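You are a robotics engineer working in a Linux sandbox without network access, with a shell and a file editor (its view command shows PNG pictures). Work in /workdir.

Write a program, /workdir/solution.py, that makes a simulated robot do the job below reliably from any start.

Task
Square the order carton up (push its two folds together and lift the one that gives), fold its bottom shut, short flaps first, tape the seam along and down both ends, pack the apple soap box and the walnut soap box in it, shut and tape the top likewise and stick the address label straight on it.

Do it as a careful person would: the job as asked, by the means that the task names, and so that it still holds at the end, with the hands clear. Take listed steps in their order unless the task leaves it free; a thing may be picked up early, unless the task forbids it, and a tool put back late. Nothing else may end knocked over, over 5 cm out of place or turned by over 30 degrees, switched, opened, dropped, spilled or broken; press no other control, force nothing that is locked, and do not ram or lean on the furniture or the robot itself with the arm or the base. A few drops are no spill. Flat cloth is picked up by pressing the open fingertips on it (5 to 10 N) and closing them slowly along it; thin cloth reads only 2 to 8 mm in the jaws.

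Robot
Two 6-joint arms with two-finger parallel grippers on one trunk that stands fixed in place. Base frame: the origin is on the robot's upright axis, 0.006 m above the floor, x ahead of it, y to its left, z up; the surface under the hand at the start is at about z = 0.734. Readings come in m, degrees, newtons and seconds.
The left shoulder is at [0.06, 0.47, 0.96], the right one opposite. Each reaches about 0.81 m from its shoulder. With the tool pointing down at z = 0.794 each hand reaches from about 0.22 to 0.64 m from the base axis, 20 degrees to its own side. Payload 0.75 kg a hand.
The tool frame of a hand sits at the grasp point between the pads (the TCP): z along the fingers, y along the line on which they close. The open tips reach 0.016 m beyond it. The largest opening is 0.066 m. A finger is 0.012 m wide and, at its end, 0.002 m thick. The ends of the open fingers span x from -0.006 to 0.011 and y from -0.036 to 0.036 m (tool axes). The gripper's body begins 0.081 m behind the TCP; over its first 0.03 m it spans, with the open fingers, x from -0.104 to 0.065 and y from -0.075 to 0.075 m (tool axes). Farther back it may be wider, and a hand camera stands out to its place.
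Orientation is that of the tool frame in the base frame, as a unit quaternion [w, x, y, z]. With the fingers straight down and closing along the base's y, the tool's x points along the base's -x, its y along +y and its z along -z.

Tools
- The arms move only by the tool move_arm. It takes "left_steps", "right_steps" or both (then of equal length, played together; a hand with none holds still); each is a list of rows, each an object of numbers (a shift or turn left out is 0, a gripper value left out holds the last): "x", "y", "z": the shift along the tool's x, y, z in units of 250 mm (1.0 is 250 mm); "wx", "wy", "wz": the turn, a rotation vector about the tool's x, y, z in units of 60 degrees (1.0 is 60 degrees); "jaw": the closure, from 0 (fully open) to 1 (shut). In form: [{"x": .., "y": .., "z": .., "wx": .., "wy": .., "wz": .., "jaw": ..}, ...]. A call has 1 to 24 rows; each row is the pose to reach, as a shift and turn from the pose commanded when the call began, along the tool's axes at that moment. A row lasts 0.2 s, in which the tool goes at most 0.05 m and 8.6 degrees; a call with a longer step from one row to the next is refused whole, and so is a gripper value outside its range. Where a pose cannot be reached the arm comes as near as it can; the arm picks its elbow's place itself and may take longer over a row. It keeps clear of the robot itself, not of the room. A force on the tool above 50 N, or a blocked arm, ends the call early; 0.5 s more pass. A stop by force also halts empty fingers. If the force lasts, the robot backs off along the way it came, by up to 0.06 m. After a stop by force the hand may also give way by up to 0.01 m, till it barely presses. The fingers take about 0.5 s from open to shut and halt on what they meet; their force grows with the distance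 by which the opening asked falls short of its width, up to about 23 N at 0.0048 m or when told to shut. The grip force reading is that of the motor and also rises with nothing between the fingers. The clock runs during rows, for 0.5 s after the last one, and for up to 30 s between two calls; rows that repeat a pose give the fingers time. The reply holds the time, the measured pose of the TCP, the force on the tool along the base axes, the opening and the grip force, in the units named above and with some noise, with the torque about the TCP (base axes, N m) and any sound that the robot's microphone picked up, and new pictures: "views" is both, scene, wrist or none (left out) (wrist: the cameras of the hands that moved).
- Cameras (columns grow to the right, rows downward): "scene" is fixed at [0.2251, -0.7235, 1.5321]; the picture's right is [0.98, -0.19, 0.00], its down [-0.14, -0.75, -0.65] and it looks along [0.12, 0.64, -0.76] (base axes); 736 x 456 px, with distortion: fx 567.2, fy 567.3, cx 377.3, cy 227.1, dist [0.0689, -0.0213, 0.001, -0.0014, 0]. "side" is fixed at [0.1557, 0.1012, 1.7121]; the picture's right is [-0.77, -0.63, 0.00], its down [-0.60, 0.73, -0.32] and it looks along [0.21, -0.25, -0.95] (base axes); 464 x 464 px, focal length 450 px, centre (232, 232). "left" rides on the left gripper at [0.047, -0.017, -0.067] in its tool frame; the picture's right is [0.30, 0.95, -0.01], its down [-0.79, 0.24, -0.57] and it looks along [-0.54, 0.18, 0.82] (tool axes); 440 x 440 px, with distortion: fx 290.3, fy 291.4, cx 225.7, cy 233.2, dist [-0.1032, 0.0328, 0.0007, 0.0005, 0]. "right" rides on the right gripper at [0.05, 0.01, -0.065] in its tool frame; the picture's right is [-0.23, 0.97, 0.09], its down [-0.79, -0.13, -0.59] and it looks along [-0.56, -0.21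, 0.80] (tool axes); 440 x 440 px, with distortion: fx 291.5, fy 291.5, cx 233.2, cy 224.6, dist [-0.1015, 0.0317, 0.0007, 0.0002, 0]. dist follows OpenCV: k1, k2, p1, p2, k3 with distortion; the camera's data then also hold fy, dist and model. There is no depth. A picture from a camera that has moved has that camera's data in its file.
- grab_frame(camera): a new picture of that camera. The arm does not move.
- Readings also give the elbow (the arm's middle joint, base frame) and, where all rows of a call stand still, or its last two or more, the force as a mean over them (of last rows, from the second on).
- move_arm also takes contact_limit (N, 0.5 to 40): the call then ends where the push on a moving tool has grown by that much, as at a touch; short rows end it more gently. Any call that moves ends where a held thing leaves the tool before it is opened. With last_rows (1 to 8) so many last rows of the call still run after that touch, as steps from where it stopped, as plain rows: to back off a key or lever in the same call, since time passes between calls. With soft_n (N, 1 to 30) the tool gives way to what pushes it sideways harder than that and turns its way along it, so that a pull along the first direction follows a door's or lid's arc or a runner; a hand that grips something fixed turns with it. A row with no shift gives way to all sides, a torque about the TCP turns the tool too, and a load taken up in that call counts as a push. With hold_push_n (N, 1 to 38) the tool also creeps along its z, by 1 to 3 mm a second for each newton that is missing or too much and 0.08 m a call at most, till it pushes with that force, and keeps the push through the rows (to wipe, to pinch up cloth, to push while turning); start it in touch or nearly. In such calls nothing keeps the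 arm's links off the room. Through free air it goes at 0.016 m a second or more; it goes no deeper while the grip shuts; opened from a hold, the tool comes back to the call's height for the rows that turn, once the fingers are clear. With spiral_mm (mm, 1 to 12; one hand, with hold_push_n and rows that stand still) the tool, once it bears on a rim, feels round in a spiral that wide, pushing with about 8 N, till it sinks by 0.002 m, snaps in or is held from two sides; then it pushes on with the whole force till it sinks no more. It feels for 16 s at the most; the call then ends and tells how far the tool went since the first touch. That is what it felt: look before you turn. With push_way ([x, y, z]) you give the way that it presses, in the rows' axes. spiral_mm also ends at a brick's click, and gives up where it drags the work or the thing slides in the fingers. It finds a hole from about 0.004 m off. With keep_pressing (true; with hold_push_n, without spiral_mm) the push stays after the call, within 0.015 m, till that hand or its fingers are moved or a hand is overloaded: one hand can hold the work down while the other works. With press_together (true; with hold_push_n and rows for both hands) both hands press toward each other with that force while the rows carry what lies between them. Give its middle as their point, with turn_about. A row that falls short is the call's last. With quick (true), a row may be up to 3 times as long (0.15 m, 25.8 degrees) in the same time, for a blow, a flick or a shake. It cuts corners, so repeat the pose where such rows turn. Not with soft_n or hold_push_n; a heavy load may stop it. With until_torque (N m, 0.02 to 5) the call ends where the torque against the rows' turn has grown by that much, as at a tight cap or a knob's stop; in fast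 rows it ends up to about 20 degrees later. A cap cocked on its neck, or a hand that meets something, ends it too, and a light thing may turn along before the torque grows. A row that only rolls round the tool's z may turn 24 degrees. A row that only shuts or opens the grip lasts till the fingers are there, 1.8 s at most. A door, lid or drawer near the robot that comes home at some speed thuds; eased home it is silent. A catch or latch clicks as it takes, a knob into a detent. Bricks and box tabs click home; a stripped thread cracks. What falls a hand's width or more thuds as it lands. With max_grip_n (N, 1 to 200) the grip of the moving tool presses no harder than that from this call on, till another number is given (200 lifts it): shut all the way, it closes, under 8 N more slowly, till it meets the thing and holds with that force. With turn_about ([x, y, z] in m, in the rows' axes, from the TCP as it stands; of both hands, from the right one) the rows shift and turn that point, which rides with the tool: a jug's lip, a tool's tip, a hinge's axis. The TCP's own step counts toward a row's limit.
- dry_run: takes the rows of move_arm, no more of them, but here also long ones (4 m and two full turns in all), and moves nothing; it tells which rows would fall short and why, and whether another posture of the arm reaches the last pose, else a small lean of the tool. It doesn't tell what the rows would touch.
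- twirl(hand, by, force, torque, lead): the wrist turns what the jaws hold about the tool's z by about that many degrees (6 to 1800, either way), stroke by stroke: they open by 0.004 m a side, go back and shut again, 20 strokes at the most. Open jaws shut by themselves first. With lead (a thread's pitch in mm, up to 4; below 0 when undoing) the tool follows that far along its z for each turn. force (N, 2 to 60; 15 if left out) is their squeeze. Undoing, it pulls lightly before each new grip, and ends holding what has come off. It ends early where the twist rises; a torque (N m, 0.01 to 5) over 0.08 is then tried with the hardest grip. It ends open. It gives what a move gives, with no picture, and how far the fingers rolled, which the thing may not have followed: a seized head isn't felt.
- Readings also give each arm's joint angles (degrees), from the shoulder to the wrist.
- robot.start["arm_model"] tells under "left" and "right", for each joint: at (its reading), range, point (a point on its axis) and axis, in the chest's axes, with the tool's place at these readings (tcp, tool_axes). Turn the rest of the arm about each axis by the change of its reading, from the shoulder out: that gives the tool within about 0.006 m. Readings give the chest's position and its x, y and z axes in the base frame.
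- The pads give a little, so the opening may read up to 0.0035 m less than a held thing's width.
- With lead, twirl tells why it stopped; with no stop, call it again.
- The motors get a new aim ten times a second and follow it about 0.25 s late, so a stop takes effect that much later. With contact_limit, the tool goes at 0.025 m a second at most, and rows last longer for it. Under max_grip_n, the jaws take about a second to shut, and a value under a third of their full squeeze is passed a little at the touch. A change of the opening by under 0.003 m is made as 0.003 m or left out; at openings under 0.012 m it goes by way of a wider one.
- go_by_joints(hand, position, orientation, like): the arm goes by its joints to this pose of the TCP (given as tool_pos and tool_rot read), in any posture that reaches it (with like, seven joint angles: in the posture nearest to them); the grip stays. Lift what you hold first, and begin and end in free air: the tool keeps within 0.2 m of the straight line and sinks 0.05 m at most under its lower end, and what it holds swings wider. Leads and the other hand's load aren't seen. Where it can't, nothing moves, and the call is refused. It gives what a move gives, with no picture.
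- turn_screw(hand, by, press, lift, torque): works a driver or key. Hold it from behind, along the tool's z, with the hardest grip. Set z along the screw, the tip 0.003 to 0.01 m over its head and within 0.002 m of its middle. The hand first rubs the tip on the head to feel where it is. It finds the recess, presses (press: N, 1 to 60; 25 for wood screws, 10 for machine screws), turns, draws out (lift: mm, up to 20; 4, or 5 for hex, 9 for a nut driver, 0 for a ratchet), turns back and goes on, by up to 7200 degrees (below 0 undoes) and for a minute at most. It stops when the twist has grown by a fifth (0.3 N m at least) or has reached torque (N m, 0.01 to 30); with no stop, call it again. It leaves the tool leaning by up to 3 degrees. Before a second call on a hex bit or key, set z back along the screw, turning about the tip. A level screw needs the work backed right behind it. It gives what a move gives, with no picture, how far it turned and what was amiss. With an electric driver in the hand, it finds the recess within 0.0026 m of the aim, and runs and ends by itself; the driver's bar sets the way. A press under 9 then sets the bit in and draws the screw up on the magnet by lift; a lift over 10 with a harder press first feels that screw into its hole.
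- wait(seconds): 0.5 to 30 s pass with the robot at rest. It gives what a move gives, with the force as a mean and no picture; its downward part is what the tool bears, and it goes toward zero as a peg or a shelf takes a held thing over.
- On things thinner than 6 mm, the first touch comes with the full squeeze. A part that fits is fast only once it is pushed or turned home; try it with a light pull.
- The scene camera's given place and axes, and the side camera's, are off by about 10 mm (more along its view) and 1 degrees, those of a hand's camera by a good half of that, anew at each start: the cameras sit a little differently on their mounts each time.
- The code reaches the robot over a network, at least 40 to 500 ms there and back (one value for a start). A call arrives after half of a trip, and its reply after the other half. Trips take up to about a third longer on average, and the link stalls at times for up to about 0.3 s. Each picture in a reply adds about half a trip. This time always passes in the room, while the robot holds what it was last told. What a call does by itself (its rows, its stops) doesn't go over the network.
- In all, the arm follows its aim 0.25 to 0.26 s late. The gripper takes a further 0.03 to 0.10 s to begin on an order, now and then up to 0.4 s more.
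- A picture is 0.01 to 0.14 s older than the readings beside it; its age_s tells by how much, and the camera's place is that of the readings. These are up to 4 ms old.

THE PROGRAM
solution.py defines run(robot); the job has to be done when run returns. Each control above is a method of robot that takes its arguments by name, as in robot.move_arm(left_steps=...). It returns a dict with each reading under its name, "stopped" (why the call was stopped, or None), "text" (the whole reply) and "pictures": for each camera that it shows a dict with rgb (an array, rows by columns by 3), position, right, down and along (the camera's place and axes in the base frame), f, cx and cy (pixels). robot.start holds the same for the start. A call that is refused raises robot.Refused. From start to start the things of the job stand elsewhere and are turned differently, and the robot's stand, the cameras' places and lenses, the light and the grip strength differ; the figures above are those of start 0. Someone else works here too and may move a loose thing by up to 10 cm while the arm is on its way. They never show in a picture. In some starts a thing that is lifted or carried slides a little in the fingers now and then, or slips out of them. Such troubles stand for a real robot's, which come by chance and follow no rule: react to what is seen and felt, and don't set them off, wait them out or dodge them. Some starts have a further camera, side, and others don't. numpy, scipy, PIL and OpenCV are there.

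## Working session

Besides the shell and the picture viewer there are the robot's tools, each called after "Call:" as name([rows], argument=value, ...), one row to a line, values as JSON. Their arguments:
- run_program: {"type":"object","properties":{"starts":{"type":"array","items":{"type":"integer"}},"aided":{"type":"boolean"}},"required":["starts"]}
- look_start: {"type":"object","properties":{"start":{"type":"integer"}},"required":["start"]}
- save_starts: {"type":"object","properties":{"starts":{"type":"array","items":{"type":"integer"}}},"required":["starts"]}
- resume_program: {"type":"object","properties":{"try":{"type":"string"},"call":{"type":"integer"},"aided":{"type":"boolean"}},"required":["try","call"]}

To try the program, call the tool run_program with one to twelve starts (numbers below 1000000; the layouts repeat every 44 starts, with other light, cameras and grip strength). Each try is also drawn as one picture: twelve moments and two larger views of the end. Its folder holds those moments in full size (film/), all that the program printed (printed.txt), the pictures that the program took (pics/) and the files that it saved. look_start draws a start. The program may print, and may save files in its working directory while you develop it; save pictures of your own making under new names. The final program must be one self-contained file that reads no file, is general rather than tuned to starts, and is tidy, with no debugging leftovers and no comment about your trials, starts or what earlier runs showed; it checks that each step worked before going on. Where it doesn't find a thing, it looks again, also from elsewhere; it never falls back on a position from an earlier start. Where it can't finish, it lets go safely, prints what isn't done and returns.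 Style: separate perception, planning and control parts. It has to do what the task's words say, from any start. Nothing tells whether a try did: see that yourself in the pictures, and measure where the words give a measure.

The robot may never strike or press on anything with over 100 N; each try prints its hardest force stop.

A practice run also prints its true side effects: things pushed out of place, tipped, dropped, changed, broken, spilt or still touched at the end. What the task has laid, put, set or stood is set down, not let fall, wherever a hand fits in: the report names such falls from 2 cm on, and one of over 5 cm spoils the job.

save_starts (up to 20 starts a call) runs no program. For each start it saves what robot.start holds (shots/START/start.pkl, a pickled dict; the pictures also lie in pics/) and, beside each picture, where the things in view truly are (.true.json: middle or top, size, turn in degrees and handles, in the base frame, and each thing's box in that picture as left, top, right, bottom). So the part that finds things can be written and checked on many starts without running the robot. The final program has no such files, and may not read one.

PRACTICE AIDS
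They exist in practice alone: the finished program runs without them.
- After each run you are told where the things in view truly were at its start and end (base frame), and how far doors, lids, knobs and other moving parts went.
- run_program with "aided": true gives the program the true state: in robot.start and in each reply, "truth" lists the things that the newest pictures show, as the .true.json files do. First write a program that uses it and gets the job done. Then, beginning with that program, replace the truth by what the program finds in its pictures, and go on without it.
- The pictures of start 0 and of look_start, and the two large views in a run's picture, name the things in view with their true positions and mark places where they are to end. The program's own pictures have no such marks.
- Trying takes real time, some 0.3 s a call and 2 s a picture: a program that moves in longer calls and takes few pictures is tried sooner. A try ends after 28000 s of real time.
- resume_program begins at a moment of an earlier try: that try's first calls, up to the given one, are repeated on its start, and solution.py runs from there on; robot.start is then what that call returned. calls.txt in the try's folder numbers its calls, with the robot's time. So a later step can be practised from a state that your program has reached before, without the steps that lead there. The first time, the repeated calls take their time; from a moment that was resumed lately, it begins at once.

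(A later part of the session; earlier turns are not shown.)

```bash
cd /workdir && cat src/68_places.py src/70_control.py
```

```text
# ======================================================================================
# Planning: where things are to be
# ======================================================================================

LOOSE = ("gun", *Soap.tints)
WORK_AREA = Boxes.spanning((0.2, 0.54, -0.27, 0.15, 0, 0.19), (0.2, 0.48, -0.38, 0.23, 0, 0.04))


def room_from(thing, zones):
    return min(thing.solids().clearance(zone, 0.07).min() for zone in zones)


def squaring_places(planner, carton):
    """Places for the flat carton, the most promising first."""
    needs = Boxes.spanning((-0.2, -0.11, -0.08, 0.03, 0, 0.1), (0.26, 0.35, -0.04, 0.04, 0, 0.15), (-0.13, 0.26, -0.13, 0.13, 0, 0.15))
    goals = [carton.changed(x=x, y=y, yaw=yaw) for x, y, yaw in product(np.arange(0.3, 0.5, 0.02), np.arange(-0.26, 0.05, 0.02), (-87, -78))]
    T, furniture = np.array([goal.T for goal in goals]), planner.furniture(["carton"])
    costs = sum(weight * (0.02 - needs[k:k + 1].at(T).clearance(furniture, 0.02)) for k, weight in enumerate((15, 40, 60)))
    costs += 25 * np.maximum(np.linalg.norm((T @ [-LENGTH / 2, 0, 0, 1])[:, :2] - Arm("left").shoulder[:2], axis=1) - 0.6, 0)
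    costs += [3 * apart(goal, carton) + 200 * max(0.07 - planner.on_table(goal.walls()[:, :3, 3]), 0) for goal in goals]
    return [carton] + [goals[k] for k in np.argsort(costs)[:50]]


def can_stand_up(planner, carton, shift=0.0):
    """Can the carton be stood up when it lies squared, and so much farther to the left?"""
    lying = carton.moved(-shift * carton.T[:3, 0]).changed(corner=carton.corner if carton.corner > 60 else 85)
    goals = [Carton(lying.x, lying.y + far, lying.yaw + 180 + turn, lying.table) for far, turn in ((0, 0), (0.04, 5))]
    return bool(planner.best_on("carton", lying, goal=goals, **STANDING_UP))


def shoving_plan(planner, carton):
    """A motion that brings the lying carton to where it can be stood up, if there is one."""
    far = next((far for far in np.arange(0.04, 0.22, 0.02) if all(can_stand_up(planner, carton, far - off) for off in (0, 0.02))), 0.06)
    return planner.best_on("carton", carton, far=[far], **SHOVING)


def squaring_plan(planner, carton):
    """The motions that drag the flat carton to a good place, if need be, and square it up there. Where one drag doesn't
    do, it is just a drag toward such a place."""
    def drag(goal):
        return planner.best_on("carton", carton, goal=[goal], **DRAGGING_CARTON)

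    plans, good = {}, []
    for goal in squaring_places(planner, carton):
        motions = [planner.best_on("carton", goal.moved(off * Y), **SQUARING) for off in (-0.004, 0.012)]
        if all(motions) and goal is not carton:
            good.append(goal)
            motions.insert(0, drag(goal))
        if all(motions):
            afterward = next((cost for cost, shift in ((0, -0.06), (0.8, 0), (1.5, 0.06)) if can_stand_up(planner, goal.moved(0 * X, -3), shift)), 6)
            plans[motions[-2].cost + motions[-1].cost + 1.6 * (goal is not carton) + afterward] = motions
        if len(good) == 16 or min(plans, default=np.inf) < (6.4, 8, 8, 11)[min(len(good), 3)]:
            break
    if plans:
        return plans[min(plans)]
    for part, goal in product((0.5, 0.25), good[:4]):
        motion = drag(carton.moved(part * (goal.place - carton.place), part * (goal.yaw - carton.yaw)))
        if motion:
            return [motion]
    raise Trouble("no place to square the carton up")


def well_placed(planner, name, thing, zones, margin):
    """Is a loose thing clear of the zones and the work area, and can it be taken from there when it is needed?"""
    area = WORK_AREA.at(pose([thing.table * UP]))
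    taking = dict(TAKING_GUN, lean=[42]) if name == "gun" else TAKING_SOAP
    return room_from(thing, (area, *zones)) > margin and bool(planner.keeping_clear(area[:1]).best_on(name, thing, margin, **taking))


def free_places(planner, name):
    """Places on the table for a loose thing, the nearest first."""
    thing, furniture = planner.things[name], planner.furniture([name])
    if name == "gun":
        places = [thing.moved(by, turn) for *by, turn in product(spread(0.12, 0.02), np.arange(-0.16, 0.03, 0.02), spread(30, 15))]
    else:
        places = [thing.changed(x=x, y=y, yaw=thing.yaw + turn)
                  for x, y, turn in product(np.arange(0.28, 0.58, 0.04), np.arange(0.07, 0.4, 0.04), spread(90, 45))]
    for place in sorted(places, key=partial(apart, thing)):
        if room_from(place, [furniture]) > 0.025 and planner.on_table(apply(place.T, place.hold)) > 0.055:
            yield place.changed(cost=2 * apart(thing, place))


def close_to(thing):
    places = [thing.moved(by, turn) for *by, turn in product(spread(0.015, 0.015), spread(0.015, 0.015), spread(10, 10))]
    return [place.changed(cost=30 * apart(thing, place)) for place in places]


def moving_plan(planner, name, goals):
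    """A motion that brings a loose thing to one of the goals, if there is one. The tape gun stays on the table."""
    thing, goals, skill = planner.things[name], list(goals), MOVING_GUN if name == "gun" else MOVING_SOAP
    for hand in skill["hand"]:
        grasps = planner.feasible(planner.options(name, thing, **dict(skill, hand=[hand], goal=[thing])), (name, *HANDS))
        for grasp in sorted(grasps, key=lambda grasp: grasp.cost)[:6]:
            choices = dict(only(grasp.choice), goal=goals, height=skill["height"] + [0.045, 0.09] * (name != "gun"))
            motion = planner.best_on(name, thing, make=moving, **choices)
            if motion:
                return motion
    return None


def tidying_plans(planner, zones):
    """Gives names of loose things that are not well placed, with motions, or None, that would help: first those that
    bring them to a good place, then those that bring or drag them to where the left hand has room to take them."""
    def in_the_open(soap):
        return planner.on_table(soap.place) > 0.05 and planner.best_on(name, soap, 0.012, goal=[soap], **MOVING_SOAP_PLAINLY)

    astray = [name for name, thing in planner.things.items() if name in LOOSE and not well_placed(planner, name, thing, zones, 0.01)]
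    soaps = {name: planner.things[name] for name in astray if name != "gun"}
    for name in sorted(astray, key=lambda name: -planner.things[name].y):
        good = (place for place in free_places(planner, name) if well_placed(planner, name, place, zones, 0.024))
        yield name, moving_plan(planner, name, islice(good, 0, 48, 3))
    for name, soap in soaps.items():
        nearer = (place for place in free_places(planner, name) if (place.place - soap.place) @ heading(140) > 0.05)
        yield name, moving_plan(planner, name, islice(filter(in_the_open, nearer), 16))
    for (name, soap), far in product(soaps.items(), (0.03, 0.06, 0.1, 0.15)):
        goals = list(filter(in_the_open, (soap.moved(far * heading(way)) for way in range(0, 360, 20))))
        yield name, planner.best_on(name, soap, goal=goals, **DRAGGING_SOAP)


def flipped(carton):
    return Carton(carton.x, carton.y, carton.yaw, carton.table).changed(below=90.0, corner=180 - carton.corner)


def flipping_in_place(carton, **how):
    return handling(carton, goal=flipped(carton), **how)


class Station:
    """A place for the carton at which certain motions can be done. It lies round about x, y and the seam's azimuth."""

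    def __init__(self, x, y, azimuth, *skills):
        self.usual, self.skills = np.array([x, y, azimuth]), skills

    def cost(self, planner, carton, skills=None):
        planner, total = planner.given(carton=carton), 0.0
        for skill in skills or self.skills:
            name = "feeder" if skill is TAKING_LABEL else "carton"
            motion = planner.best_on(name, planner.things[name], **skill)
            if not motion:
                return np.inf
            total += motion.cost
        return total

    def find(self, planner, carton, after, way):
        """The best place to which the carton can be brought this way, or else one part of the way to it; after is its
        shape from then on."""
        offsets = np.array(list(product(spread(0.1, 0.025), spread(0.075, 0.025), spread(16, 8))))
        now, furniture = np.r_[carton.middle[:2, 3], azimuth(seam_of(carton)[1])], planner.furniture(["carton"])

        def goal(k, part=1.0):
            return after.changed(**dict(zip(("x", "y", "yaw"), now + part * (self.usual + offsets[k] - now))))

        @lru_cache(None)
        def roughly(k):
            there = goal(k)
            room, inside = there.solids().clearance(furniture, 0.05), planner.on_table(there.walls()[:, :3, 3])
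            aside = np.cross(heading((there.yaw + now[2]) / 2), there.place - carton.place) @ UP * (after is carton)
            cost = np.linalg.norm(offsets[k] / (0.06, 0.04, 14)) + 30 * (0.05 - room) + 60 * max(0.025 - inside, 0) + 30 * abs(aside)
            return np.inf if room < 0.012 or inside < -0.025 else cost

        @lru_cache(None)
        def closely(k):
            cost = roughly(k) + (roughly(k) < np.inf and 0.5 * self.cost(planner, goal(k)))
            os.environ.get("WHY") and D("  station", goal(k).place[:2], goal(k).yaw, cost, WHYST(self, planner, carton, goal(k), way))  #D
            return cost

        for part in (1.0, 0.6, 0.3, 0.0):
            places = (k for k in sorted(range(len(offsets)), key=roughly)[:60] if closely(k) < np.inf)
            costs = ((closely(k) + 0.5 * self.cost(planner, carton, [dict(way, goal=[goal(k, part)])]), k) for k in places)
            found = list(islice((entry for entry in costs if entry[0] < np.inf), 3))
            if found:
                return goal(min(found)[1], part)
        raise Trouble("no place to work on the carton")


FOLDING_STATION = Station(0.39, -0.05, 112, FOLDING[SHORT])
TAPING_STATION = Station(0.42, -0.095, 138, dict(TAPING, held=[HeldGun(49)], first=[90], last=[28]), HOLDING_ASTRIDE, HOLDING_ASIDE)
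SHUTTING_STATION = Station(*TAPING_STATION.usual, *TAPING_STATION.skills, *(FOLDING[flap,] for flap in LONG))
FLIPPING_STATION = Station(0.39, -0.055, 100, dict(LIFTING, make=flipping_in_place, turn=(180, -180)))
PACKING_STATION = Station(0.37, -0.02, 108, *(dict(PACKING, hand=["left"], slot=[slot]) for slot in (-1, 1)))
LABEL_STATION = Station(0.38, -0.13, 140, TAKING_LABEL, *(dict(LAYING_LABEL, grip=[label_grip(-50, roll)]) for roll in (1, -1)))


# ======================================================================================
# Control
# ======================================================================================

ROW_NAMES, ROW_UNITS = ("x", "y", "z", "wx", "wy", "wz"), np.repeat([0.25, np.pi / 3], 3)


class Arms:
    """Moves the arms along planned paths, making up for the friction and softness of their joints."""

    def __init__(self, robot, models):
        self.robot, self.reading, self.models = robot, robot.start, models
        self.aim = {hand: self.read_pose(hand) for hand in HANDS}  # the pose last commanded
        self.goal = {hand: self.joints(hand) for hand in HANDS}  # the posture that it should bring about
        self.gap = dict.fromkeys(HANDS, OPEN)
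        self.force = dict.fromkeys(HANDS, np.zeros(3))
        self.load = dict.fromkeys(HANDS, Boxes())  # what is carried, in the tool's frame, from its heavy middle to its working end
        self.weight = dict.fromkeys(HANDS, 0.0)
        self.sense = dict.fromkeys(HANDS, np.zeros(6))  # which way each joint last moved
        self.trim = dict.fromkeys(HANDS, np.zeros((2, 6)))  # the lag beyond the model's, for either sense
        self.heard = ""

    def read_pose(self, hand):
        return pose(self.reading[hand + "_tool_pos"], Rotation.from_quat(np.roll(self.reading[hand + "_tool_rot"], -1)).as_matrix())

    def joints(self, hand):
        return np.radians(np.delete(self.reading[hand + "_joint angles"], 2))

    def opening(self, hand):
        return self.reading[hand + "_finger_gap"]

    def flipped(self, hand):
        """Is the wrist bent backward?"""
        return (self.goal[hand] + self.models[hand].offsets)[4] < 0

    def give(self, hand, q, force):
        """How far the joints give when the hand bears its load and pushes with this force."""
        if not len(self.load[hand].half):
            return self.models[hand].give(q, force)
        middle, end = self.load[hand].T[[0, -1], :3, 3]
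        return self.models[hand].give(q, self.weight[hand] * UP, middle) + self.models[hand].give(q, force, end)

    def posture(self, hand):
        """The joint readings, less what the joints give unseen under load."""
        return self.joints(hand) - FLEX * self.give(hand, self.joints(hand), self.force[hand])

    def pose(self, hand):
        """Where the tool truly is."""
        return self.models[hand].forward(self.posture(hand))

    def target(self, hand):
        """Where the tool is meant to be."""
        return self.models[hand].forward(self.goal[hand])

    def spread(self):
        """How much farther apart the hands are than they are meant to be."""
        return np.subtract(*(np.linalg.norm((T("left") - T("right"))[:3, 3]) for T in (self.pose, self.target)))

    def boxes(self, hand):
        return self.models[hand].boxes(self.joints(hand), self.opening(hand), load=self.load[hand])

    def free(self, hand):
        return not len(self.load[hand].half) and not self.force[hand].any()

    def astray(self, hand):
        """Is the arm far from the posture that is meant?"""
        return effort(self.pose(hand), self.target(hand), 0.09, 25) > 1 or self.joints(hand)[4] * self.goal[hand][4] < -0.02

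    def restate(self, hand):
        """Command the aim outright, if the robot will have it, so that the rows that follow count from a known pose."""
        T, like = self.aim[hand], np.insert(np.degrees(self.goal[hand]), 2, 0)
        try:
            self.reading = self.robot.go_by_joints(hand=hand, position=T[:3, 3].tolist(), like=like.tolist(),
                                                   orientation=np.roll(Rotation.from_matrix(T[:3, :3]).as_quat(), 1).tolist())
        except self.robot.Refused:
            return False
        return True

    def command(self, hand, q, force, sense):
        """The pose to command so that the arm takes the posture q while the fingertips push with the force."""
        model = self.models[hand]
        trim = (self.trim[hand] * (1 + np.outer([-1, 1], sense))).sum(0) / 2
        q = np.clip(q + (1 + FLEX) * self.give(hand, q, force) - model.lag(q, sense) - trim, *(LIMITS + [0.01, -0.01]).T)
        return Arm(hand).forward(np.maximum(q, [-9, -9, 0.36, -9, -9, -9]))

    def follow(self, tracks, **options):
        """Play a track of (posture, opening, force) for each of the given hands."""
        hands, rows = list(tracks), []
        last = [(self.aim[hand], self.goal[hand], self.sense[hand]) for hand in hands]
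        for states in zip(*tracks.values()):
            senses = [np.clip(sense + (q - goal) / 0.003, -1, 1) for (q, _, _), (_, goal, sense) in zip(states, last)]
            aims = np.array([self.command(hand, q, force, sense) for hand, (q, _, force), sense in zip(hands, states, senses)])
            rows.append((aims, states, senses))
            last = [(aim, q, sense) for aim, (q, _, _), sense in zip(aims, states, senses)]
        while rows:
            before = [np.array([self.aim[hand] for hand in hands])] + [row[0] for row in rows]
            rows = [(aims, *row[1:]) for start, row in zip(before, rows) for aims in steps(start, row[0], 0.049, 8.5)]
            rows = rows[self.send(hands, rows[:24], **options):]

    def send(self, hands, rows, **call):
        """One call of move_arm; gives how many of the rows were played."""
        for k, hand in enumerate(hands):
            moves = twist(inverse(self.aim[hand]) @ np.array([aims[k] for aims, _, _ in rows])) / ROW_UNITS
            call[hand + "_steps"] = [dict(zip(ROW_NAMES, move), jaw=float(np.clip(1 - states[k][1] / OPEN, 0, 1)))
                                     for move, (_, states, _) in zip(moves.tolist(), rows)]
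        self.reading = self.robot.move_arm(**call)
        self.heard += str(self.reading.get("heard"))
        stopped, cut_short = self.reading["stopped"], re.search(r"(?:stopped in|the arm can:) row (\d+)", self.reading["text"])
        played = min(max(int(cut_short.group(1)), 1), len(rows)) if cut_short else len(rows)
        for hand, aim, state, sense in zip(hands, *rows[played - 1]):
            self.aim[hand], self.sense[hand] = self.read_pose(hand) if stopped else aim, sense
            self.goal[hand], self.gap[hand], self.force[hand] = state
        if stopped:
            trouble = stopped if "left the tool" not in stopped or any(len(self.load[hand].half) for hand in hands) else None
        elif cut_short:  # where the wrist is straight, rows can get stuck, but the joints can go on
            D("! short", [self.goal[hand][4] for hand in hands])  #D
            passed = any(abs(self.goal[hand][4]) < 0.3 for hand in hands) and all(self.restate(hand) for hand in hands)
            trouble = None if passed else "a pose is out of reach"
        else:
            trouble = "an arm is not where it should be" if any(self.astray(hand) for hand in hands) else None
        if trouble:
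            for hand in hands:
                self.aim[hand], self.goal[hand], self.force[hand] = self.read_pose(hand), self.joints(hand), np.zeros(3)
            raise Trouble(trouble)
        return played - bool(stopped)

    def travel(self, hand, path, gap, speed=1.0):
        """Go along a path in joint space, starting and ending softly."""
        T = Arm(hand).forward(path)
        work = np.maximum(effort(T[:-1], T[1:], 0.044, 7.7), np.degrees(abs(np.diff(path, axis=0))).max(1) / 12) / speed
        count = int(work.sum()) + 3
        pace = np.minimum(np.minimum(np.arange(count) + 1, count - np.arange(count)), 3)
        marks = np.cumsum(pace) / pace.sum() * work.sum()
        rows = np.transpose([np.interp(marks, np.r_[0, np.cumsum(work)], joint) for joint in path.T])
        self.trim[hand] = self.trim[hand] * (count < 5)
        self.follow({hand: [(q, gap if 2 * k >= count - 3 else self.gap[hand], np.zeros(3)) for k, q in enumerate(rows)]})

    def play(self, motion, *phases, back=False):
        """Play a motion, or some phases of it, from where the hands are."""
        tracks = {hand: [] for hand in motion.hands}
        T, force, gap = (np.array([now(hand) for hand in motion.hands]) for now in (self.target, self.force.get, self.gap.get))
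        for key in motion.keys[::-1 if back else 1]:
            if key.phase in phases or not phases:
                way = steps(T, key.T, key.step, key.turn, key.rows)
                for part, poses in zip(np.arange(1, len(way) + 1) / len(way), way):
                    for hand, at, push, opening in zip(motion.hands, poses, force + part * (key.force - force), gap + part * (key.gap - gap)):
                        q = self.models[hand].backward(at, self.flipped(hand))
                        if headroom(q) < -3:
                            raise Trouble(f"the {hand} arm doesn't reach")
                        tracks[hand].append((q, opening, push))
                T, force, gap = key.T, key.force, key.gap
        self.follow(tracks)

    def here(self, hands, **how):
        """A motion that begins where the hands are."""
        hands = (hands,) if isinstance(hands, str) else hands
        return Motion(hands, *([now(hand) for hand in hands] for now in (self.target, self.gap.get)), force=[self.force[hand] for hand in hands], **how)

    def true_up(self, hands, tolerance=0.0012):
        """In free air: correct the command till the joints read as they should."""
        for _ in range(3):
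            astray = [hand for hand in hands if effort(self.pose(hand), self.target(hand), tolerance, 1) > 1]
            for hand in astray:
                off, sense = np.clip(self.posture(hand) - self.goal[hand], -0.07, 0.07), self.sense[hand]
                self.trim[hand] = self.trim[hand] + off * np.clip(1 + 0.6 * np.outer([-1, 1], sense), 0, 1)
                self.sense[hand] = np.where(abs(off) > 0.002, -np.sign(off), sense)
            if astray:
                self.follow({hand: [(self.goal[hand], self.gap[hand], self.force[hand])] for hand in astray})

    def catch_up(self, hands):
        """Aim as much farther on as the table's drag has held the hands back."""
        wanted = np.array([self.target(hand) for hand in hands])
        for _ in range(2):
            self.play(self.here(hands).by((wanted - [self.pose(hand) for hand in hands])[:, :3, 3] * [1, 1, 0], step=0.008))

    def start(self, motion):
        """From close by, come exactly to where a motion begins."""
        self.play(Motion(motion.hands, motion.keys[0].T, motion.keys[0].gap))
        self.true_up(motion.hands)

    def grip(self, hand, force=200):
        self.follow({hand: [(self.goal[hand], 0.0, self.force[hand])] * 6}, max_grip_n=force)

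    def carry(self, hand, load, weight):
        self.load[hand], self.weight[hand] = load, weight

    def release(self, hand, gap=OPEN):
        self.load[hand] = Boxes()
        self.follow({hand: [(self.goal[hand], gap, self.force[hand])] * 3}, max_grip_n=200)

    def wait(self, seconds):
        self.reading = self.robot.wait(seconds=seconds)
```

```bash
cd /workdir && cat src/80_job.py src/90_run.py
```

```text
# ======================================================================================
# The job
# ======================================================================================

TABLE_GUESS = 0.737
SEARCHES = {  # where on the table to search: the thing at the middle of that area, its half size, turns and step
    "carton": (LyingCarton(0.39, -0.13, -90, TABLE_GUESS), (0.22, 0.3), (42, 3.5), 0.012),
    "leaflet": (Leaflet(0.75, -0.15, -90, TABLE_GUESS), (0.2, 0.4), (40, 4), 0.012),
    "feeder": (Feeder(0.5, 0.15, -90, TABLE_GUESS), (0.27, 0.4), (64, 8), 0.009),
    "gun": (Gun(0.46, -0.55, 10, TABLE_GUESS), (0.22, 0.22), (77, 7), 0.009),
    **{name: (Soap(0.45, 0.1, 0, TABLE_GUESS).changed(tint=tint), (0.3, 0.45), (84, 12), 0.007) for name, tint in Soap.tints.items()}}


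class Worker:
    """Looking and reaching, as all steps of the job use them."""

    def __init__(self, robot):
        self.robot, self.things, self.views = robot, {}, []
        self.carried = {}  # for a hand: the name of a thing, how it lay, and the hand's pose on it
        self.calibration = Calibration(robot.start["pictures"])
        self.fixed = [name for name in self.calibration.cameras if name not in HANDS]
        self.arms = Arms(robot, self.calibration.arms)
        self.planner = Planner(self.arms, self.things)
        self.mounts = {hand: inverse(self.arms.read_pose(hand)) @ self.view(hand, robot.start).given for hand in HANDS}

    def view(self, camera, reply=None, margin=0.008):
        picture = (reply or self.robot.grab_frame(camera=camera))["pictures"][camera]
        joints, gaps = ({hand: read(hand) for hand in HANDS} for read in (self.arms.joints, self.arms.opening))
        return self.calibration.prepare(View(camera, picture, joints, gaps), margin)

    def look(self, *hands, margin=0.008):
        return [self.view(camera, margin=margin) for camera in (*self.fixed, *hands)]

    def go(self, hand, q, gap=None):
        gap = self.arms.gap[hand] if gap is None else gap
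        if abs(q - self.arms.goal[hand]).max() > 0.002 or gap != self.arms.gap[hand]:
            path = self.planner.route(hand, q, max(gap, self.arms.gap[hand]))
            self.arms.travel(hand, path, gap, 0.6 if len(self.arms.load[hand].half) else 1.0)

    def approach(self, motion):
        """Bring the hands to where a motion begins, the one whose place is free first."""
        moves = list(zip(motion.hands, (q[0] for q in motion.q), motion.keys[0].gap))
        moves.sort(key=lambda move: -self.arms.models[move[0]].boxes(*move[1:]).clearance(self.arms.boxes(OTHER[move[0]])))
        for move in moves:
            self.go(*move)

    def park(self, *hands):
        for hand in hands:
            q = np.radians([-25 if hand == "right" else 0, -62, 150, 0, 55, 0])
            if abs(q - self.arms.goal[hand]).max() > 0.01:
                self.go(hand, q)
                self.arms.restate(hand)

    def look_at(self, hand, target, distances=(0.25, 0.4), slant=0.4, way=-UP):
        poses = self.planner.viewpoints(hand, self.mounts[hand], target, distances, slant, 250, way)
        self.approach(self.planner.choose("look there", poses, margin=0.03))
        return self.view(hand)

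    def search(self, name, views):
        thing, half, turns, step = SEARCHES[name]
        table = self.things["carton"].table if self.things else TABLE_GUESS
        return locate(turned(thing.changed(table=table), *turns), views, half, step, 5)

    def track(self, name, *hands, **expected):
        """Find a thing where it is expected, else round about, else from other places. Gives it as it is now."""
        thing = self.things[name] = self.things[name].changed(**expected)
        views = self.look(*hands)
        for wide in (0, 1, 1, 2, 2):
            found = follow(thing, views, wide)
            CMP(name, found, views)  #D
            if convincing(found, views):
                self.things[name], self.views = found, views
                return found
            if wide:
                free = [hand for hand in HANDS if self.arms.free(hand)]
                if not free:
                    break
                hand = min(free, key=lambda hand: np.linalg.norm(Arm(hand).shoulder - thing.place))
                self.park(*set(free) - {hand})
                views = [self.look_at(hand, thing.solids().corners().mean((0, 1)), (0.3, 0.45))] + self.look()
        raise Trouble(f"the {name} is not to be seen")

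    def track_after(self, name, motion, **expected):
        """Find a thing where a motion should have left it."""
        T = motion.keys[-1].work.T[0] @ inverse(motion.keys[0].work.T[0]) @ self.things[name].T
        return self.track(name, *motion.hands, x=T[0, 3], y=T[1, 3], yaw=azimuth(T[:3, 0]), **expected)

    def notice_changes(self):
        """Has a loose thing gone from its place to another one that the last views show?"""
        moved = False
        for name in {*LOOSE, "feeder"} & set(self.things):
            thing = self.things[name]
            if not convincing(thing, self.views):
                found = follow(thing, self.views, 1)
                if convincing(found, self.views) and apart(found, thing) > 0.012 and agreement(found, self.views)[0] > 0.6:
                    D("moved!", name); CMP(name, found, self.views)  #D
                    self.things[name], moved = found, True
        return moved

    def reach(self, purpose, name, make, **choices):
        """Choose a motion on a thing and go to its start. Look again from there, and start anew if anything has moved."""
        for _ in range(4):
            before = self.things[name]
            motion = self.planner.choose(purpose, self.planner.options(name, before, make, **choices), [name])
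            D(purpose, {k: v for k, v in motion.choice.items() if np.isscalar(v) or k == 'styles'}, motion.cost)  #D
            self.approach(motion)
            if apart(before, self.track(name, *filter(self.arms.free, motion.hands))) < 0.01 and not self.notice_changes():
                motion = next(alternatives(make, self.things[name], **only(motion.choice)))
                self.arms.start(motion)
                return motion
        raise Trouble(f"the {name} doesn't stay where it is")

    def holds(self, hand, thing):
        return abs(self.arms.opening(hand) + 0.001 - thing.breadth) < 0.006

    def take_hold(self, hand, name):
        self.arms.grip(hand, self.things[name].squeeze)
        if not self.holds(hand, self.things[name]):
            raise Trouble(f"the {name} is not between the fingers")

    def take(self, name, **skill):
        motion = self.reach(f"take the {name}", name, **skill)
        hand, thing = motion.hands[0], self.things[name]
        self.arms.play(motion, 0)
        self.arms.true_up([hand])
        self.take_hold(hand, name)
        self.carried[hand] = name, self.things.pop(name), motion.grip
        self.arms.carry(hand, thing.solids().at(inverse(thing.T @ motion.grip)), thing.weight)
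        self.arms.play(motion, 1)

    def put_back(self, hand):
        """Lay what the hand carries where it lay, or else find where it has fallen."""
        name, thing, grip = self.carried[hand]
        if self.holds(hand, thing):
            motion = self.planner.choose(f"put the {name} back", alternatives(laying, thing=close_to(thing), hand=[hand], grip=[grip]), margin=0)
            self.approach(motion)
            self.arms.true_up([hand])
            self.arms.play(motion, 0)
            self.things[name] = motion.choice["thing"]
        else:
            motion, below = None, self.arms.pose(hand) @ inverse(grip)
            self.things[name] = thing.changed(x=below[0, 3], y=below[1, 3], yaw=azimuth(below[:3, 0]))
        del self.carried[hand]
        self.arms.release(hand, thing.gap)
        if motion:
            self.arms.play(motion, 1)

    def withdraw(self):
        """Stop pushing, let go of what is not being carried, and draw the hands back from whatever they touch."""
        self.arms.play(self.arms.here(HANDS).to(force=0, rows=4))
        for hand in HANDS:
            if self.arms.free(hand) and self.arms.opening(hand) > self.arms.gap[hand] + 0.003:
                self.arms.release(hand, min(self.arms.opening(hand) + 0.02, OPEN))
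            if self.arms.boxes(hand).clearance(self.planner.obstacles([hand])) < 0.015:
                self.arms.play(self.planner.retreat(hand))

    def let_go(self):
        """From whatever the hands were doing, put down what they carry and bring them clear."""
        self.withdraw()
        self.park(*set(HANDS) - set(self.carried))
        for hand in list(self.carried):
            self.put_back(hand)
            self.park(hand)

    def calibration_views(self, hand, carton, count=7):
        """Pictures of the flat carton from postures that differ as much as they can."""
        postures = np.zeros((0, 6))
        for farthest, slant in ((0.45, 0.6), (0.55, 0.8), (0.62, 0.9), (0.7, 0.9)):
            if len(postures) < 30:
                poses = self.planner.viewpoints(hand, self.mounts[hand], carton.middle[:3, 3], (farthest - 0.17, farthest), slant, 400)
                q = np.reshape([motion.q[0][0] for motion in self.planner.feasible(poses, margin=0.05)], (-1, 6))
                postures = np.vstack([postures, q[(headroom(q) > 10) & (abs(q[:, 3]) < 1.7) & (abs(q[:, 4]) > 0.25)]])
        chosen = [postures[0]]
        for _ in range(count):
            chosen.append(postures[np.linalg.norm((postures[:, None] - chosen) * [2, 2, 2, 1, 1.5, 0.6], axis=2).min(1).argmax()])
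        views = []
        for q in sorted(chosen[1:], key=lambda q: q[5]):
            self.go(hand, q)
            views.append(self.view(hand, margin=0.025))
        self.park(hand)
        return views

    def calibrate(self):
        """Find the errors of the arms' and cameras' readings, and the table's height, from the flat carton."""
        self.things.clear()
        first = self.search("carton", [self.view(self.fixed[0], self.robot.start, 0.025)])
        self.things.update(carton=first, unexplored=Unexplored(0, 0, 0, TABLE_GUESS))
        for hand in HANDS:
            self.arms.restate(hand)
        self.park(*HANDS)
        for enough in (0.72, 0.62, 0.5):
            views = self.look(margin=0.025)
            finds = [refine(first, views[:1])] + [self.search("carton", [view]) for view in views]
            carton = max(finds, key=lambda find: max(evidence(find, [view]) for view in views) * resemblance(find, views))
            for hand in HANDS:
                views += self.calibration_views(hand, carton)
            carton = self.calibration.begin(carton, views, self.mounts)
            CMP("carton", carton, views)  #D
            if all(agreement(carton, [view for view in views if view.name == hand])[0] > enough for hand in HANDS):
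                self.things["carton"] = carton
                return views
            self.calibration.adopt(0 * self.calibration.x)
            first = carton
        raise Trouble("the flat carton is not to be found")

    def survey(self):
        """Find all the things and the table's edge, and refine the calibration on them."""
        earlier = self.calibrate()
        views, missing, table = self.look(), list(SEARCHES)[1:], self.things["carton"].table
        for scatter in (0, 0.1, 0.1):
            for hand, spots in (("left", ((0.42, 0.28), (0.42, 0.05))), ("right", ((0.46, -0.53),))):
                spots = self.planner.random.uniform(-scatter, scatter, 2) + spots
                views += [self.look_at(hand, np.array([x, y, table]), (0.4, 0.48), 0.25) for x, y in spots]
                self.park(hand)
            for name in list(missing):
                thing = self.search(name, views)
                CMP(name, thing, views)  #D
                if convincing(thing, views):
                    self.things[name] = thing
                    missing.remove(name)
            if not missing:
                break
        if set(missing) - {"leaflet"}:
            raise Trouble("not to be found: " + ", ".join(missing))
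        del self.things["unexplored"]
        things = self.calibration.improve(list(self.things.values()), earlier + views, (3, 2, 1.5, 1))
        self.things.update(zip(list(self.things), things))
        self.planner.table_edge = table_edge(things, earlier + views)
        D("edge", self.planner.table_edge[:2, [0, 3]].ravel())  #D


def run(robot):
    job = Job(robot)

    def succeeds(*actions):
        try:
            for action in actions:
                action()
        except (Trouble, robot.Refused) as trouble:
            D(traceback.format_exc())  #D
            print("Trouble:", trouble)
            return False
        return True

    for k, (_, step) in enumerate(job.steps()):
        if not succeeds(step) and not any(succeeds(job.recover, step) for _ in range(3)):
            succeeds(job.let_go) or succeeds(job.withdraw)
            print("Not done:", "; ".join(words for words, _ in job.steps()[k:]))
            return
    print("The carton is packed, taped and labelled.")
```

```bash
cd /workdir && cat src/85_steps.py
```

```text
class Job(Worker):
    """The steps of the job. Each looks, plans, acts and checks what came of it."""

    gun_home = held = None  # where the tape gun lay at first, and how it sits in the hand
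    pinch = None  # how the fingers sit on the label

    def steps(self):
        return [("find the things", self.survey),
                ("make room", self.make_room),
                ("square the carton up", self.square),
                ("stand it bottom up", self.stand_up),
                ("fold the bottom's short flaps", partial(self.fold, SHORT)),
                ("shut and tape the bottom", self.shut),
                ("put the tape gun back", self.put_gun_back),
                ("turn the carton over", self.turn_over),
                ("pack the apple soap box", partial(self.pack, "apple", -1)),
                ("pack the walnut soap box", partial(self.pack, "walnut", 1)),
                ("fold the top's short flaps", partial(self.fold, SHORT)),
                ("shut and tape the top", self.shut),
                ("put the tape gun back", self.put_gun_back),
                ("leave the tape gun as it lay", self.restore_gun),
                ("take the label", self.take_label),
                ("lay the label on the carton", self.lay_label),
                ("press the label on", self.press_label)]

    def recover(self):
        """After a step has gone wrong: bring the hands clear, see anew how everything stands, and tidy up."""
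        self.let_go()
        if self.planner.table_edge is not None:
            self.things["carton"] = with_flaps_found(self.track("carton"), SHORT + LONG, self.views)
            for name in set(self.things) - {"carton", "leaflet"}:
                if name in Soap.tints and self.things["carton"].below and self.packed(name):
                    del self.things[name]
                else:
                    self.track(name)
            self.tidy()

    def shift(self, name, plan):
        """Push, drag or carry a thing as planned."""
        self.park(*set(HANDS) - set(plan.hands))
        motion, hand = self.reach(f"move the {name}", name, plan.make, **only(plan.choice)), plan.hands[0]
        if name == "gun":
            self.gun_home = self.gun_home or self.things["gun"]
        self.arms.play(motion, 0)
        self.arms.true_up(plan.hands)
        if plan.make is moving:
            self.take_hold(hand, name)
        self.arms.play(motion, 1)
        ST(*plan.hands)  #D
        if plan.make is moving:
            self.arms.release(hand, motion.keys[-1].gap[0])
        else:
            self.arms.catch_up(plan.hands)
            ST(*plan.hands)  #D
        self.arms.play(motion, 2)
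        self.track_after(name, motion)

    def tidy(self, *motions):
        """Put the loose things where they are to hand, and out of the way of the work and of these motions."""
        zones = [self.planner.swept(motion) for motion in motions]
        for _ in range(8):
            name, plan = next(((name, plan) for name, plan in tidying_plans(self.planner, zones) if plan), (None, None))
            if not plan:
                break
            self.shift(name, plan)
        D("astray", [name for name in LOOSE if name in self.things and not well_placed(self.planner, name, self.things[name], zones, 0.01)].__repr__())  #D
        self.park(*HANDS)

    def make_room(self):
        for _ in range(6):
            motions = squaring_plan(self.planner.without(*LOOSE), self.things["carton"])
            D("plan", [m.cost for m in motions], motions[-1].keys[0].work.T[0, :2, 3], azimuth(motions[-1].keys[0].work.T[0, :3, 0]))  #D
            self.tidy(*motions)
            if motions[0].make is squaring:
                return
            self.shift("carton", motions[0])

    def square(self):
        raised = 0.0
        for _ in range(6):
            carton = self.things["carton"]
            if carton.corner > 66:
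                return
            flat = carton.corner < 10
            motion = self.reach("square the carton up", "carton", raised=[raised if flat else -0.005], **SQUARING)
            self.arms.play(motion, 0)
            self.arms.true_up(HANDS, 0.0008)
            self.arms.play(motion, 1)
            wider = self.arms.spread()
            D("-- wider", wider); ST(); self.look(); TR()  #D
            raised += 0.002 * np.sign(wider)
            if flat and not -0.009 < wider < 0.013:  # the pad has slid over the carton, or has lifted all of it
                self.arms.play(motion, 1, back=True)
                self.arms.play(self.arms.here(HANDS).to(force=0, rows=3).by(np.outer([-0.02, 0.02], carton.T[:3, 0]), step=0.007).by(0.05 * UP))
                self.track("carton", *HANDS, corner=10)
                continue
            self.arms.play(motion, 2)
            self.arms.wait(6)
            D("-- over"); ST(); self.look(); TR()  #D
            self.arms.play(motion, 3)
            self.track_after("carton", motion, corner=80)
            TR(); CK("sq%d" % _)  #D
        raise Trouble("the carton doesn't stay open")

    def move_carton(self, station, after, way):
        goal = station.find(self.planner, self.things["carton"], after, way)
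        motion = self.reach("move the carton", "carton", goal=[goal], **way)
        for phase in range(4):
            self.arms.play(motion, phase)
            D("  spread", self.arms.spread())  #D
            if self.arms.spread() < -0.02:
                raise Trouble("the carton is not between the hands")
        self.arms.play(motion, 4)
        self.things["carton"] = goal
        self.track("carton", *HANDS)

    def bring(self, station):
        for _ in range(4):
            carton = self.things["carton"]
            if station.cost(self.planner, carton) < np.inf:
                return
            self.move_carton(station, carton, PUSHING)
        raise Trouble("the carton doesn't get to where it is needed")

    def stand_up(self):
        carton = self.things["carton"]
        if isinstance(carton, LyingCarton):
            plan = None if can_stand_up(self.planner, carton) else shoving_plan(self.planner, carton)
            if plan:
                self.shift("carton", plan)
            self.move_carton(FOLDING_STATION, Carton(0, 0, 0, carton.table), STANDING_UP)

    def turn_over(self):
        if not self.things["carton"].below:
            self.bring(FLIPPING_STATION)
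            self.move_carton(PACKING_STATION, flipped(self.things["carton"]), dict(LIFTING, turn=(180, -180)))

    def hard_enough(self, motion):
        """A folding motion that has begun, with as much force as the creases turn out to need."""
        hard, choice = 1.0, motion.choice
        while self.arms.spread() > 0.004 + 0.003 * len(choice["flaps"]):
            hard += 0.3
            if hard > 2:
                self.arms.play(motion, 0, 1, back=True)
                raise Trouble("a flap doesn't give")
            motion = folding(self.things["carton"], hard=hard, **choice)
            self.arms.play(motion.end_of(1))
            D("  harder", hard, self.arms.spread())  #D
        return motion

    def fold(self, flaps):
        """Fold the short flaps in together, or the long ones in turn."""
        station, rest, enough = (FOLDING_STATION, 90, 81) if flaps == SHORT else (SHUTTING_STATION, 54, 42)
        for _ in range(6):
            standing = tuple(flap for flap in flaps if self.things["carton"].flaps[flap] < enough)[:1 + (flaps == SHORT)]
            if not standing:
                return
            self.bring(station)
            motion = self.reach("fold the flaps", "carton", **FOLDING[standing])
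            self.arms.play(motion, 0)
            self.arms.true_up(HANDS)
            self.arms.play(motion, 1)
            ST(); self.look(); TR(); D("  spread", self.arms.spread())  #D
            motion = self.hard_enough(motion)
            self.arms.play(motion, 2)
            self.arms.wait(4)
            ST(); self.look(); TR()  #D
            self.arms.play(motion, 3)
            self.things["carton"] = self.things["carton"].folded(standing, rest)
            self.things["carton"] = with_flaps_found(self.track("carton", *HANDS), flaps, self.views)
            D("flaps", self.things["carton"].flaps); TR()  #D
        raise Trouble("the flaps don't stay folded")

    def measure_gun(self):
        """The left hand looks how the tape gun sits in the right one."""
        held, ahead = self.held.changed(tool=self.arms.pose("right")), seam_of(self.things["carton"])[1]
        for _ in range(3):
            views = [self.look_at("left", apply(held.T, Gun.roll), (0.25, 0.34), 0.15, unit(-ahead - 0.75 * held.T[:3, 2] - 0.7 * UP))] + self.look()
            found = max((refine(other, views, (9, 6, 4, 2, 1.3, 1), y=0.005, aside=0.003) for other in turned(held.moved((0, 0), 14), 21, 7)),
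                        key=lambda other: evidence(other, views))
            D("held", found.x, found.y, found.yaw, found.aside, [np.round(agreement(found, [v]), 2) for v in views], resemblance(found, views)); DRAW("held", views, found)  #D
            if "red tape gun" in PX.fresh: D("  true middle", (apply(inverse(found.T), PX.truth["red tape gun"]["centre"]) * 1e3 - 29 * UP).round())  #D
            if convincing(found, views, tinted=0):
                self.held = found.changed(tool=np.eye(4))
                self.arms.load["right"] = self.held.solids()
                return
        raise Trouble("the tape gun doesn't sit right in the hand")

    def stroke(self, *without):
        strokes = alternatives(carton=[self.things["carton"]], held=[self.held], pull=[1.2], **TAPING)
        return self.planner.choose("tape the seam", strokes, ["carton", *without], margin=0)

    def put_gun_back(self):
        self.let_go()
        self.track("gun")

    def restore_gun(self):
        for _ in range(3):
            gun = self.things["gun"]
            if np.linalg.norm(gun.place - self.gun_home.place) < 0.032 and abs(wrap(gun.yaw - self.gun_home.yaw)) < 20:
                return self.park("right")
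            plan = moving_plan(self.planner, "gun", close_to(self.gun_home))
            if plan:
                self.shift("gun", plan)
        raise Trouble("the tape gun doesn't get back to its place")

    def stick(self, stroke):
        """Begin the taping stroke, and again with more force, till the tape is heard to unwind."""
        for firm in (5.5, 6.3, 7.0):
            stroke.choice["firm"], self.arms.heard = firm, ""
            motion = taping(**stroke.choice)
            self.arms.start(motion)
            self.arms.play(motion, 0)
            if "rip" in self.arms.heard:
                return
        raise Trouble("the tape doesn't stick")

    def roll(self, stroke, *phases):
        """Play phases of the taping stroke, pulling harder where the roller falls behind."""
        for phase in phases:
            self.arms.heard = ""
            for attempt in range(5):
                motion = taping(**stroke.choice)
                keys = [key for key in motion.keys if key.phase == phase]
                self.arms.play(motion.end_of(phase) if attempt else motion, phase)
                before, wanted, now = (apply(T @ inverse(self.held.grip), Gun.roller) for T in (keys[-2].T[0], keys[-1].T[0], self.arms.pose("right")))
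                behind = (wanted - now) @ unit(wanted - before)
                top, a = seam_of(self.things["carton"]); D("  roller", phase, (np.array([a, UP, np.cross(UP, a)]) @ (now - top) * 1e3).round(), "behind", behind, "pull", stroke.choice["pull"])  #D
                if behind < 0.005:
                    break
                stroke.choice["pull"] += min(100 * behind, 2)
            else:
                raise Trouble("the tape gun's roller doesn't get on")
            if "snap" in self.arms.heard and phase in (2, 3) or "rip" not in self.arms.heard:
                raise Trouble("the tape doesn't run off in one piece")

    def tape(self):
        """With the gun at the far end, the left hand shuts the flaps; it makes way when the tape holds them."""
        self.approach(self.stroke())
        self.arms.true_up(["right"])
        self.measure_gun()
        astride = self.reach("hold the flaps down", "carton", **HOLDING_ASTRIDE)
        self.arms.play(astride, 0)
        self.things["carton"] = self.things["carton"].folded()
        carton = self.track("carton", "left")
        stroke = self.stroke("left")
        beside = self.planner.keeping_clear(self.planner.swept(stroke, work=False))
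        aside = beside.choose("hold the carton", alternatives(carton=[carton], **HOLDING_ASIDE), ["carton", "right"], margin=0)
        self.stick(stroke)
        self.roll(stroke, 1, 2)
        self.look("left"); TR()  #D
        self.arms.play(astride, 1)
        self.approach(aside)
        self.arms.true_up(["left"])
        self.arms.play(aside, 0)
        self.roll(stroke, 3, 4)
        self.things["carton"] = carton.folded().changed(taped=True)
        self.arms.play(stroke, 5)
        self.arms.play(stroke, 6)
        self.arms.play(aside, 1)

    def shut(self):
        if self.things["carton"].taped:
            return
        self.fold(LONG)
        self.bring(TAPING_STATION)
        self.park("left")
        CK("long%d" % STEP[0])  #D
        self.take("gun", **TAKING_GUN)
        _, gun, grip = self.carried["right"]
        self.gun_home, self.held = self.gun_home or gun, HeldGun(np.degrees(np.arcsin(grip[0, 2])))
        self.tape()

    def packed(self, name):
        """Look into the carton from above: does this soap box lie in it?"""
        carton = self.things["carton"]
        view = self.look_at("left", carton.place, (0.3, 0.36), 0.04)
        floor = apply(carton.T, list(product(spread(0.1, 0.01), spread(0.07, 0.01), [0.038])))
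        D("  packed", name, view.likeness(floor, Soap.tints[name])[0].sum())  #D
        return view.likeness(floor, Soap.tints[name])[0].sum() > 4

    def pack(self, name, slot):
        if name not in self.things:
            return
        self.bring(PACKING_STATION)
        self.park("right")
        self.take(name, **TAKING_SOAP)
        self.look("left")  #D
        motion = self.reach("reach into the carton", "carton", hand=["left"], slot=[slot], **PACKING)
        self.arms.play(motion, 0)
        ST("left"); self.look("left"); TR()  #D
        soap = self.carried.pop("left")[1]
        self.arms.release("left")
        self.arms.play(motion, 1)
        if not self.packed(name):
            self.things[name] = soap
            raise Trouble(f"the {name} soap box is not in the carton")

    def take_label(self):
        self.track("carton")
        self.bring(LABEL_STATION)
        self.park("right")
        motion = self.reach("take the label", "feeder", **TAKING_LABEL)
        self.arms.play(motion, 0)
        self.arms.true_up(["left"])
        self.arms.grip("left")
        self.arms.play(motion, 1)
        self.pinch = label_grip(motion.choice["swing"], motion.choice["roll"])
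        self.arms.carry("left", Label.local_solids.at(inverse(self.pinch) @ about(0 * X, X, -SAG) @ pose(Label.length / 2 * Y)), 0)

    def measure_label(self, bend):
        """The right hand looks how the label sits in the left one, which holds it at this slope."""
        tool = self.arms.pose("left")
        T = self.arms.load["left"].at(tool).T[0]
        views = [self.look_at("right", T[:3, 3], (0.2, 0.3), 0.15, unit(-T[:3, 2] - UP))] + self.look()
        label = Label(*T[:2, 3], azimuth(T[:3, 0]), T[2, 3]).changed(slope=bend + SAG)
        variants = [variant.changed(droop=droop) for variant in turned(label, 24, 4) for droop in spread(8, 8)]
        label = locate(variants, views, (0.02, 0.02), 0.005, table=0.005, slope=6, droop=6)
        CMP("label", label, views)  #D
        if resemblance(label, views) < 0.4:
            raise Trouble("the label is not in the hand")
        self.pinch = inverse(label.changed(droop=0).T @ pose(-Label.length / 2 * Y, rotation(X, label.slope - bend))) @ tool

    def lay_label(self):
        """The right hand holds the label's far end down while the left fingers come off its glue."""
        choice = self.reach("lay the label on the carton", "carton", grip=[self.pinch], **LAYING_LABEL).choice
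        self.measure_label(choice["bend"])
        carton = self.track("carton", "right")
        motion = laying_label(carton, **dict(choice, grip=self.pinch))
        self.arms.start(motion)
        self.arms.play(motion, 0)
        spots = [(0.045 * choice["way"], 0.04), (0.025 * choice["way"], 0.04)]
        press = self.planner.choose("hold the label down", alternatives(carton=[carton], hand=["right"], spots=[spots], **PRESSING), ["carton"])
        self.approach(press)
        self.arms.play(press, 0)
        self.arms.carry("left", Boxes(), 0)
        self.arms.play(motion, 1)
        self.arms.play(press, 1)

    def press_label(self):
        self.park("left")
        spots = [(way * along, gap) for way, gap in ((1, 0.018), (-1, 0.052)) for along in spread(0.048, 0.016)]
        self.arms.play(self.reach("press the label on", "carton", hand=["right"], spots=[spots], **PRESSING))
        top, ahead = seam_of(self.things["carton"])
        self.look_at("right", top, (0.24, 0.3), 0.1)
        carton = self.track("carton", "right")
        label = follow(Label(*top[:2], carton.yaw + 90, top[2]), self.views, wide=0)
        CMP("label", label, self.views)  #D
        self.park("right")
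        if not convincing(label, self.views) or abs(wrap(label.yaw - carton.yaw, 90)) > 6:
            raise Trouble("the label doesn't lie straight on the carton")
```

```bash
cd /workdir && sed -n '/^def sliding/,/^SLIDING/p' /tmp/src_before_drag/65_skills.py; grep -n -i "slid" /tmp/src_before_drag/*.py | grep -v "^/tmp/src_before_drag/65"
```

```text
def sliding(carton, along, lean, roll, goal):
    """A pad of each hand takes a fold of the flat carton, and they slide it to the goal. Phases: down; slide; off."""
    outward = np.outer([-1, 1], carton.T[:3, 0])
    folds = apply(carton.T, [(-LENGTH / 2, along, 0.003), (LENGTH / 2 + WIDTH, along, 0.005)])
    touch = [tool_at(fold, axes(leaning(out, degrees), side * out), side * OPEN / 2)
             for fold, out, degrees, side in zip(folds, outward, (lean, 15), (roll, -1))]
    motion = Motion(HANDS, shifted(touch, 0.008 * outward + 0.05 * UP), OPEN, carton.solids(), cost=4 * abs(along) + 0.01 * lean)
    motion.by(-0.05 * UP, step=0.01).then().to(touch, force=-5 * outward, rows=5)
    motion.to(goal.T @ inverse(carton.T) @ touch, step=0.008, turn=2, carry=True)
    return motion.then().by(0.008 * outward, force=0, rows=3).by(0.05 * UP)


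SLIDING_CHOICES = dict(along=(0, 0.04, -0.04, 0.1, -0.1), lean=(12, 28, 44), roll=(1, -1))
/tmp/src_before_drag/50_perception.py:36:    """Slide each variant of a thing over the table, half (x, y) to either side; gives the best distinct finds."""
/tmp/src_before_drag/68_places.py:16:    """The motions that slide the flat carton to a good place, if need be, and square it up, given that the loose things
/tmp/src_before_drag/68_places.py:17:    are out of the way. Where one slide doesn't do, it is just a slide or a pull to a better place."""
/tmp/src_before_drag/68_places.py:25:    plans, slides = [], []
/tmp/src_before_drag/68_places.py:27:        motions = [] if goal is carton else [planner.best(alternatives(sliding, carton, goal=[goal], **SLIDING_CHOICES), loose)]
/tmp/src_before_drag/68_places.py:29:            slides += motions
/tmp/src_before_drag/68_places.py:37:    return slides[:1] or [planner.choose("get at the carton", planner.options("carton", carton, way=[270], far=[0.05], **NUDGING), loose)]
/tmp/src_before_drag/85_steps.py:91:            if flat and not -0.009 < wider < 0.013:  # the pad has slid over the carton, or has lifted all of it
```

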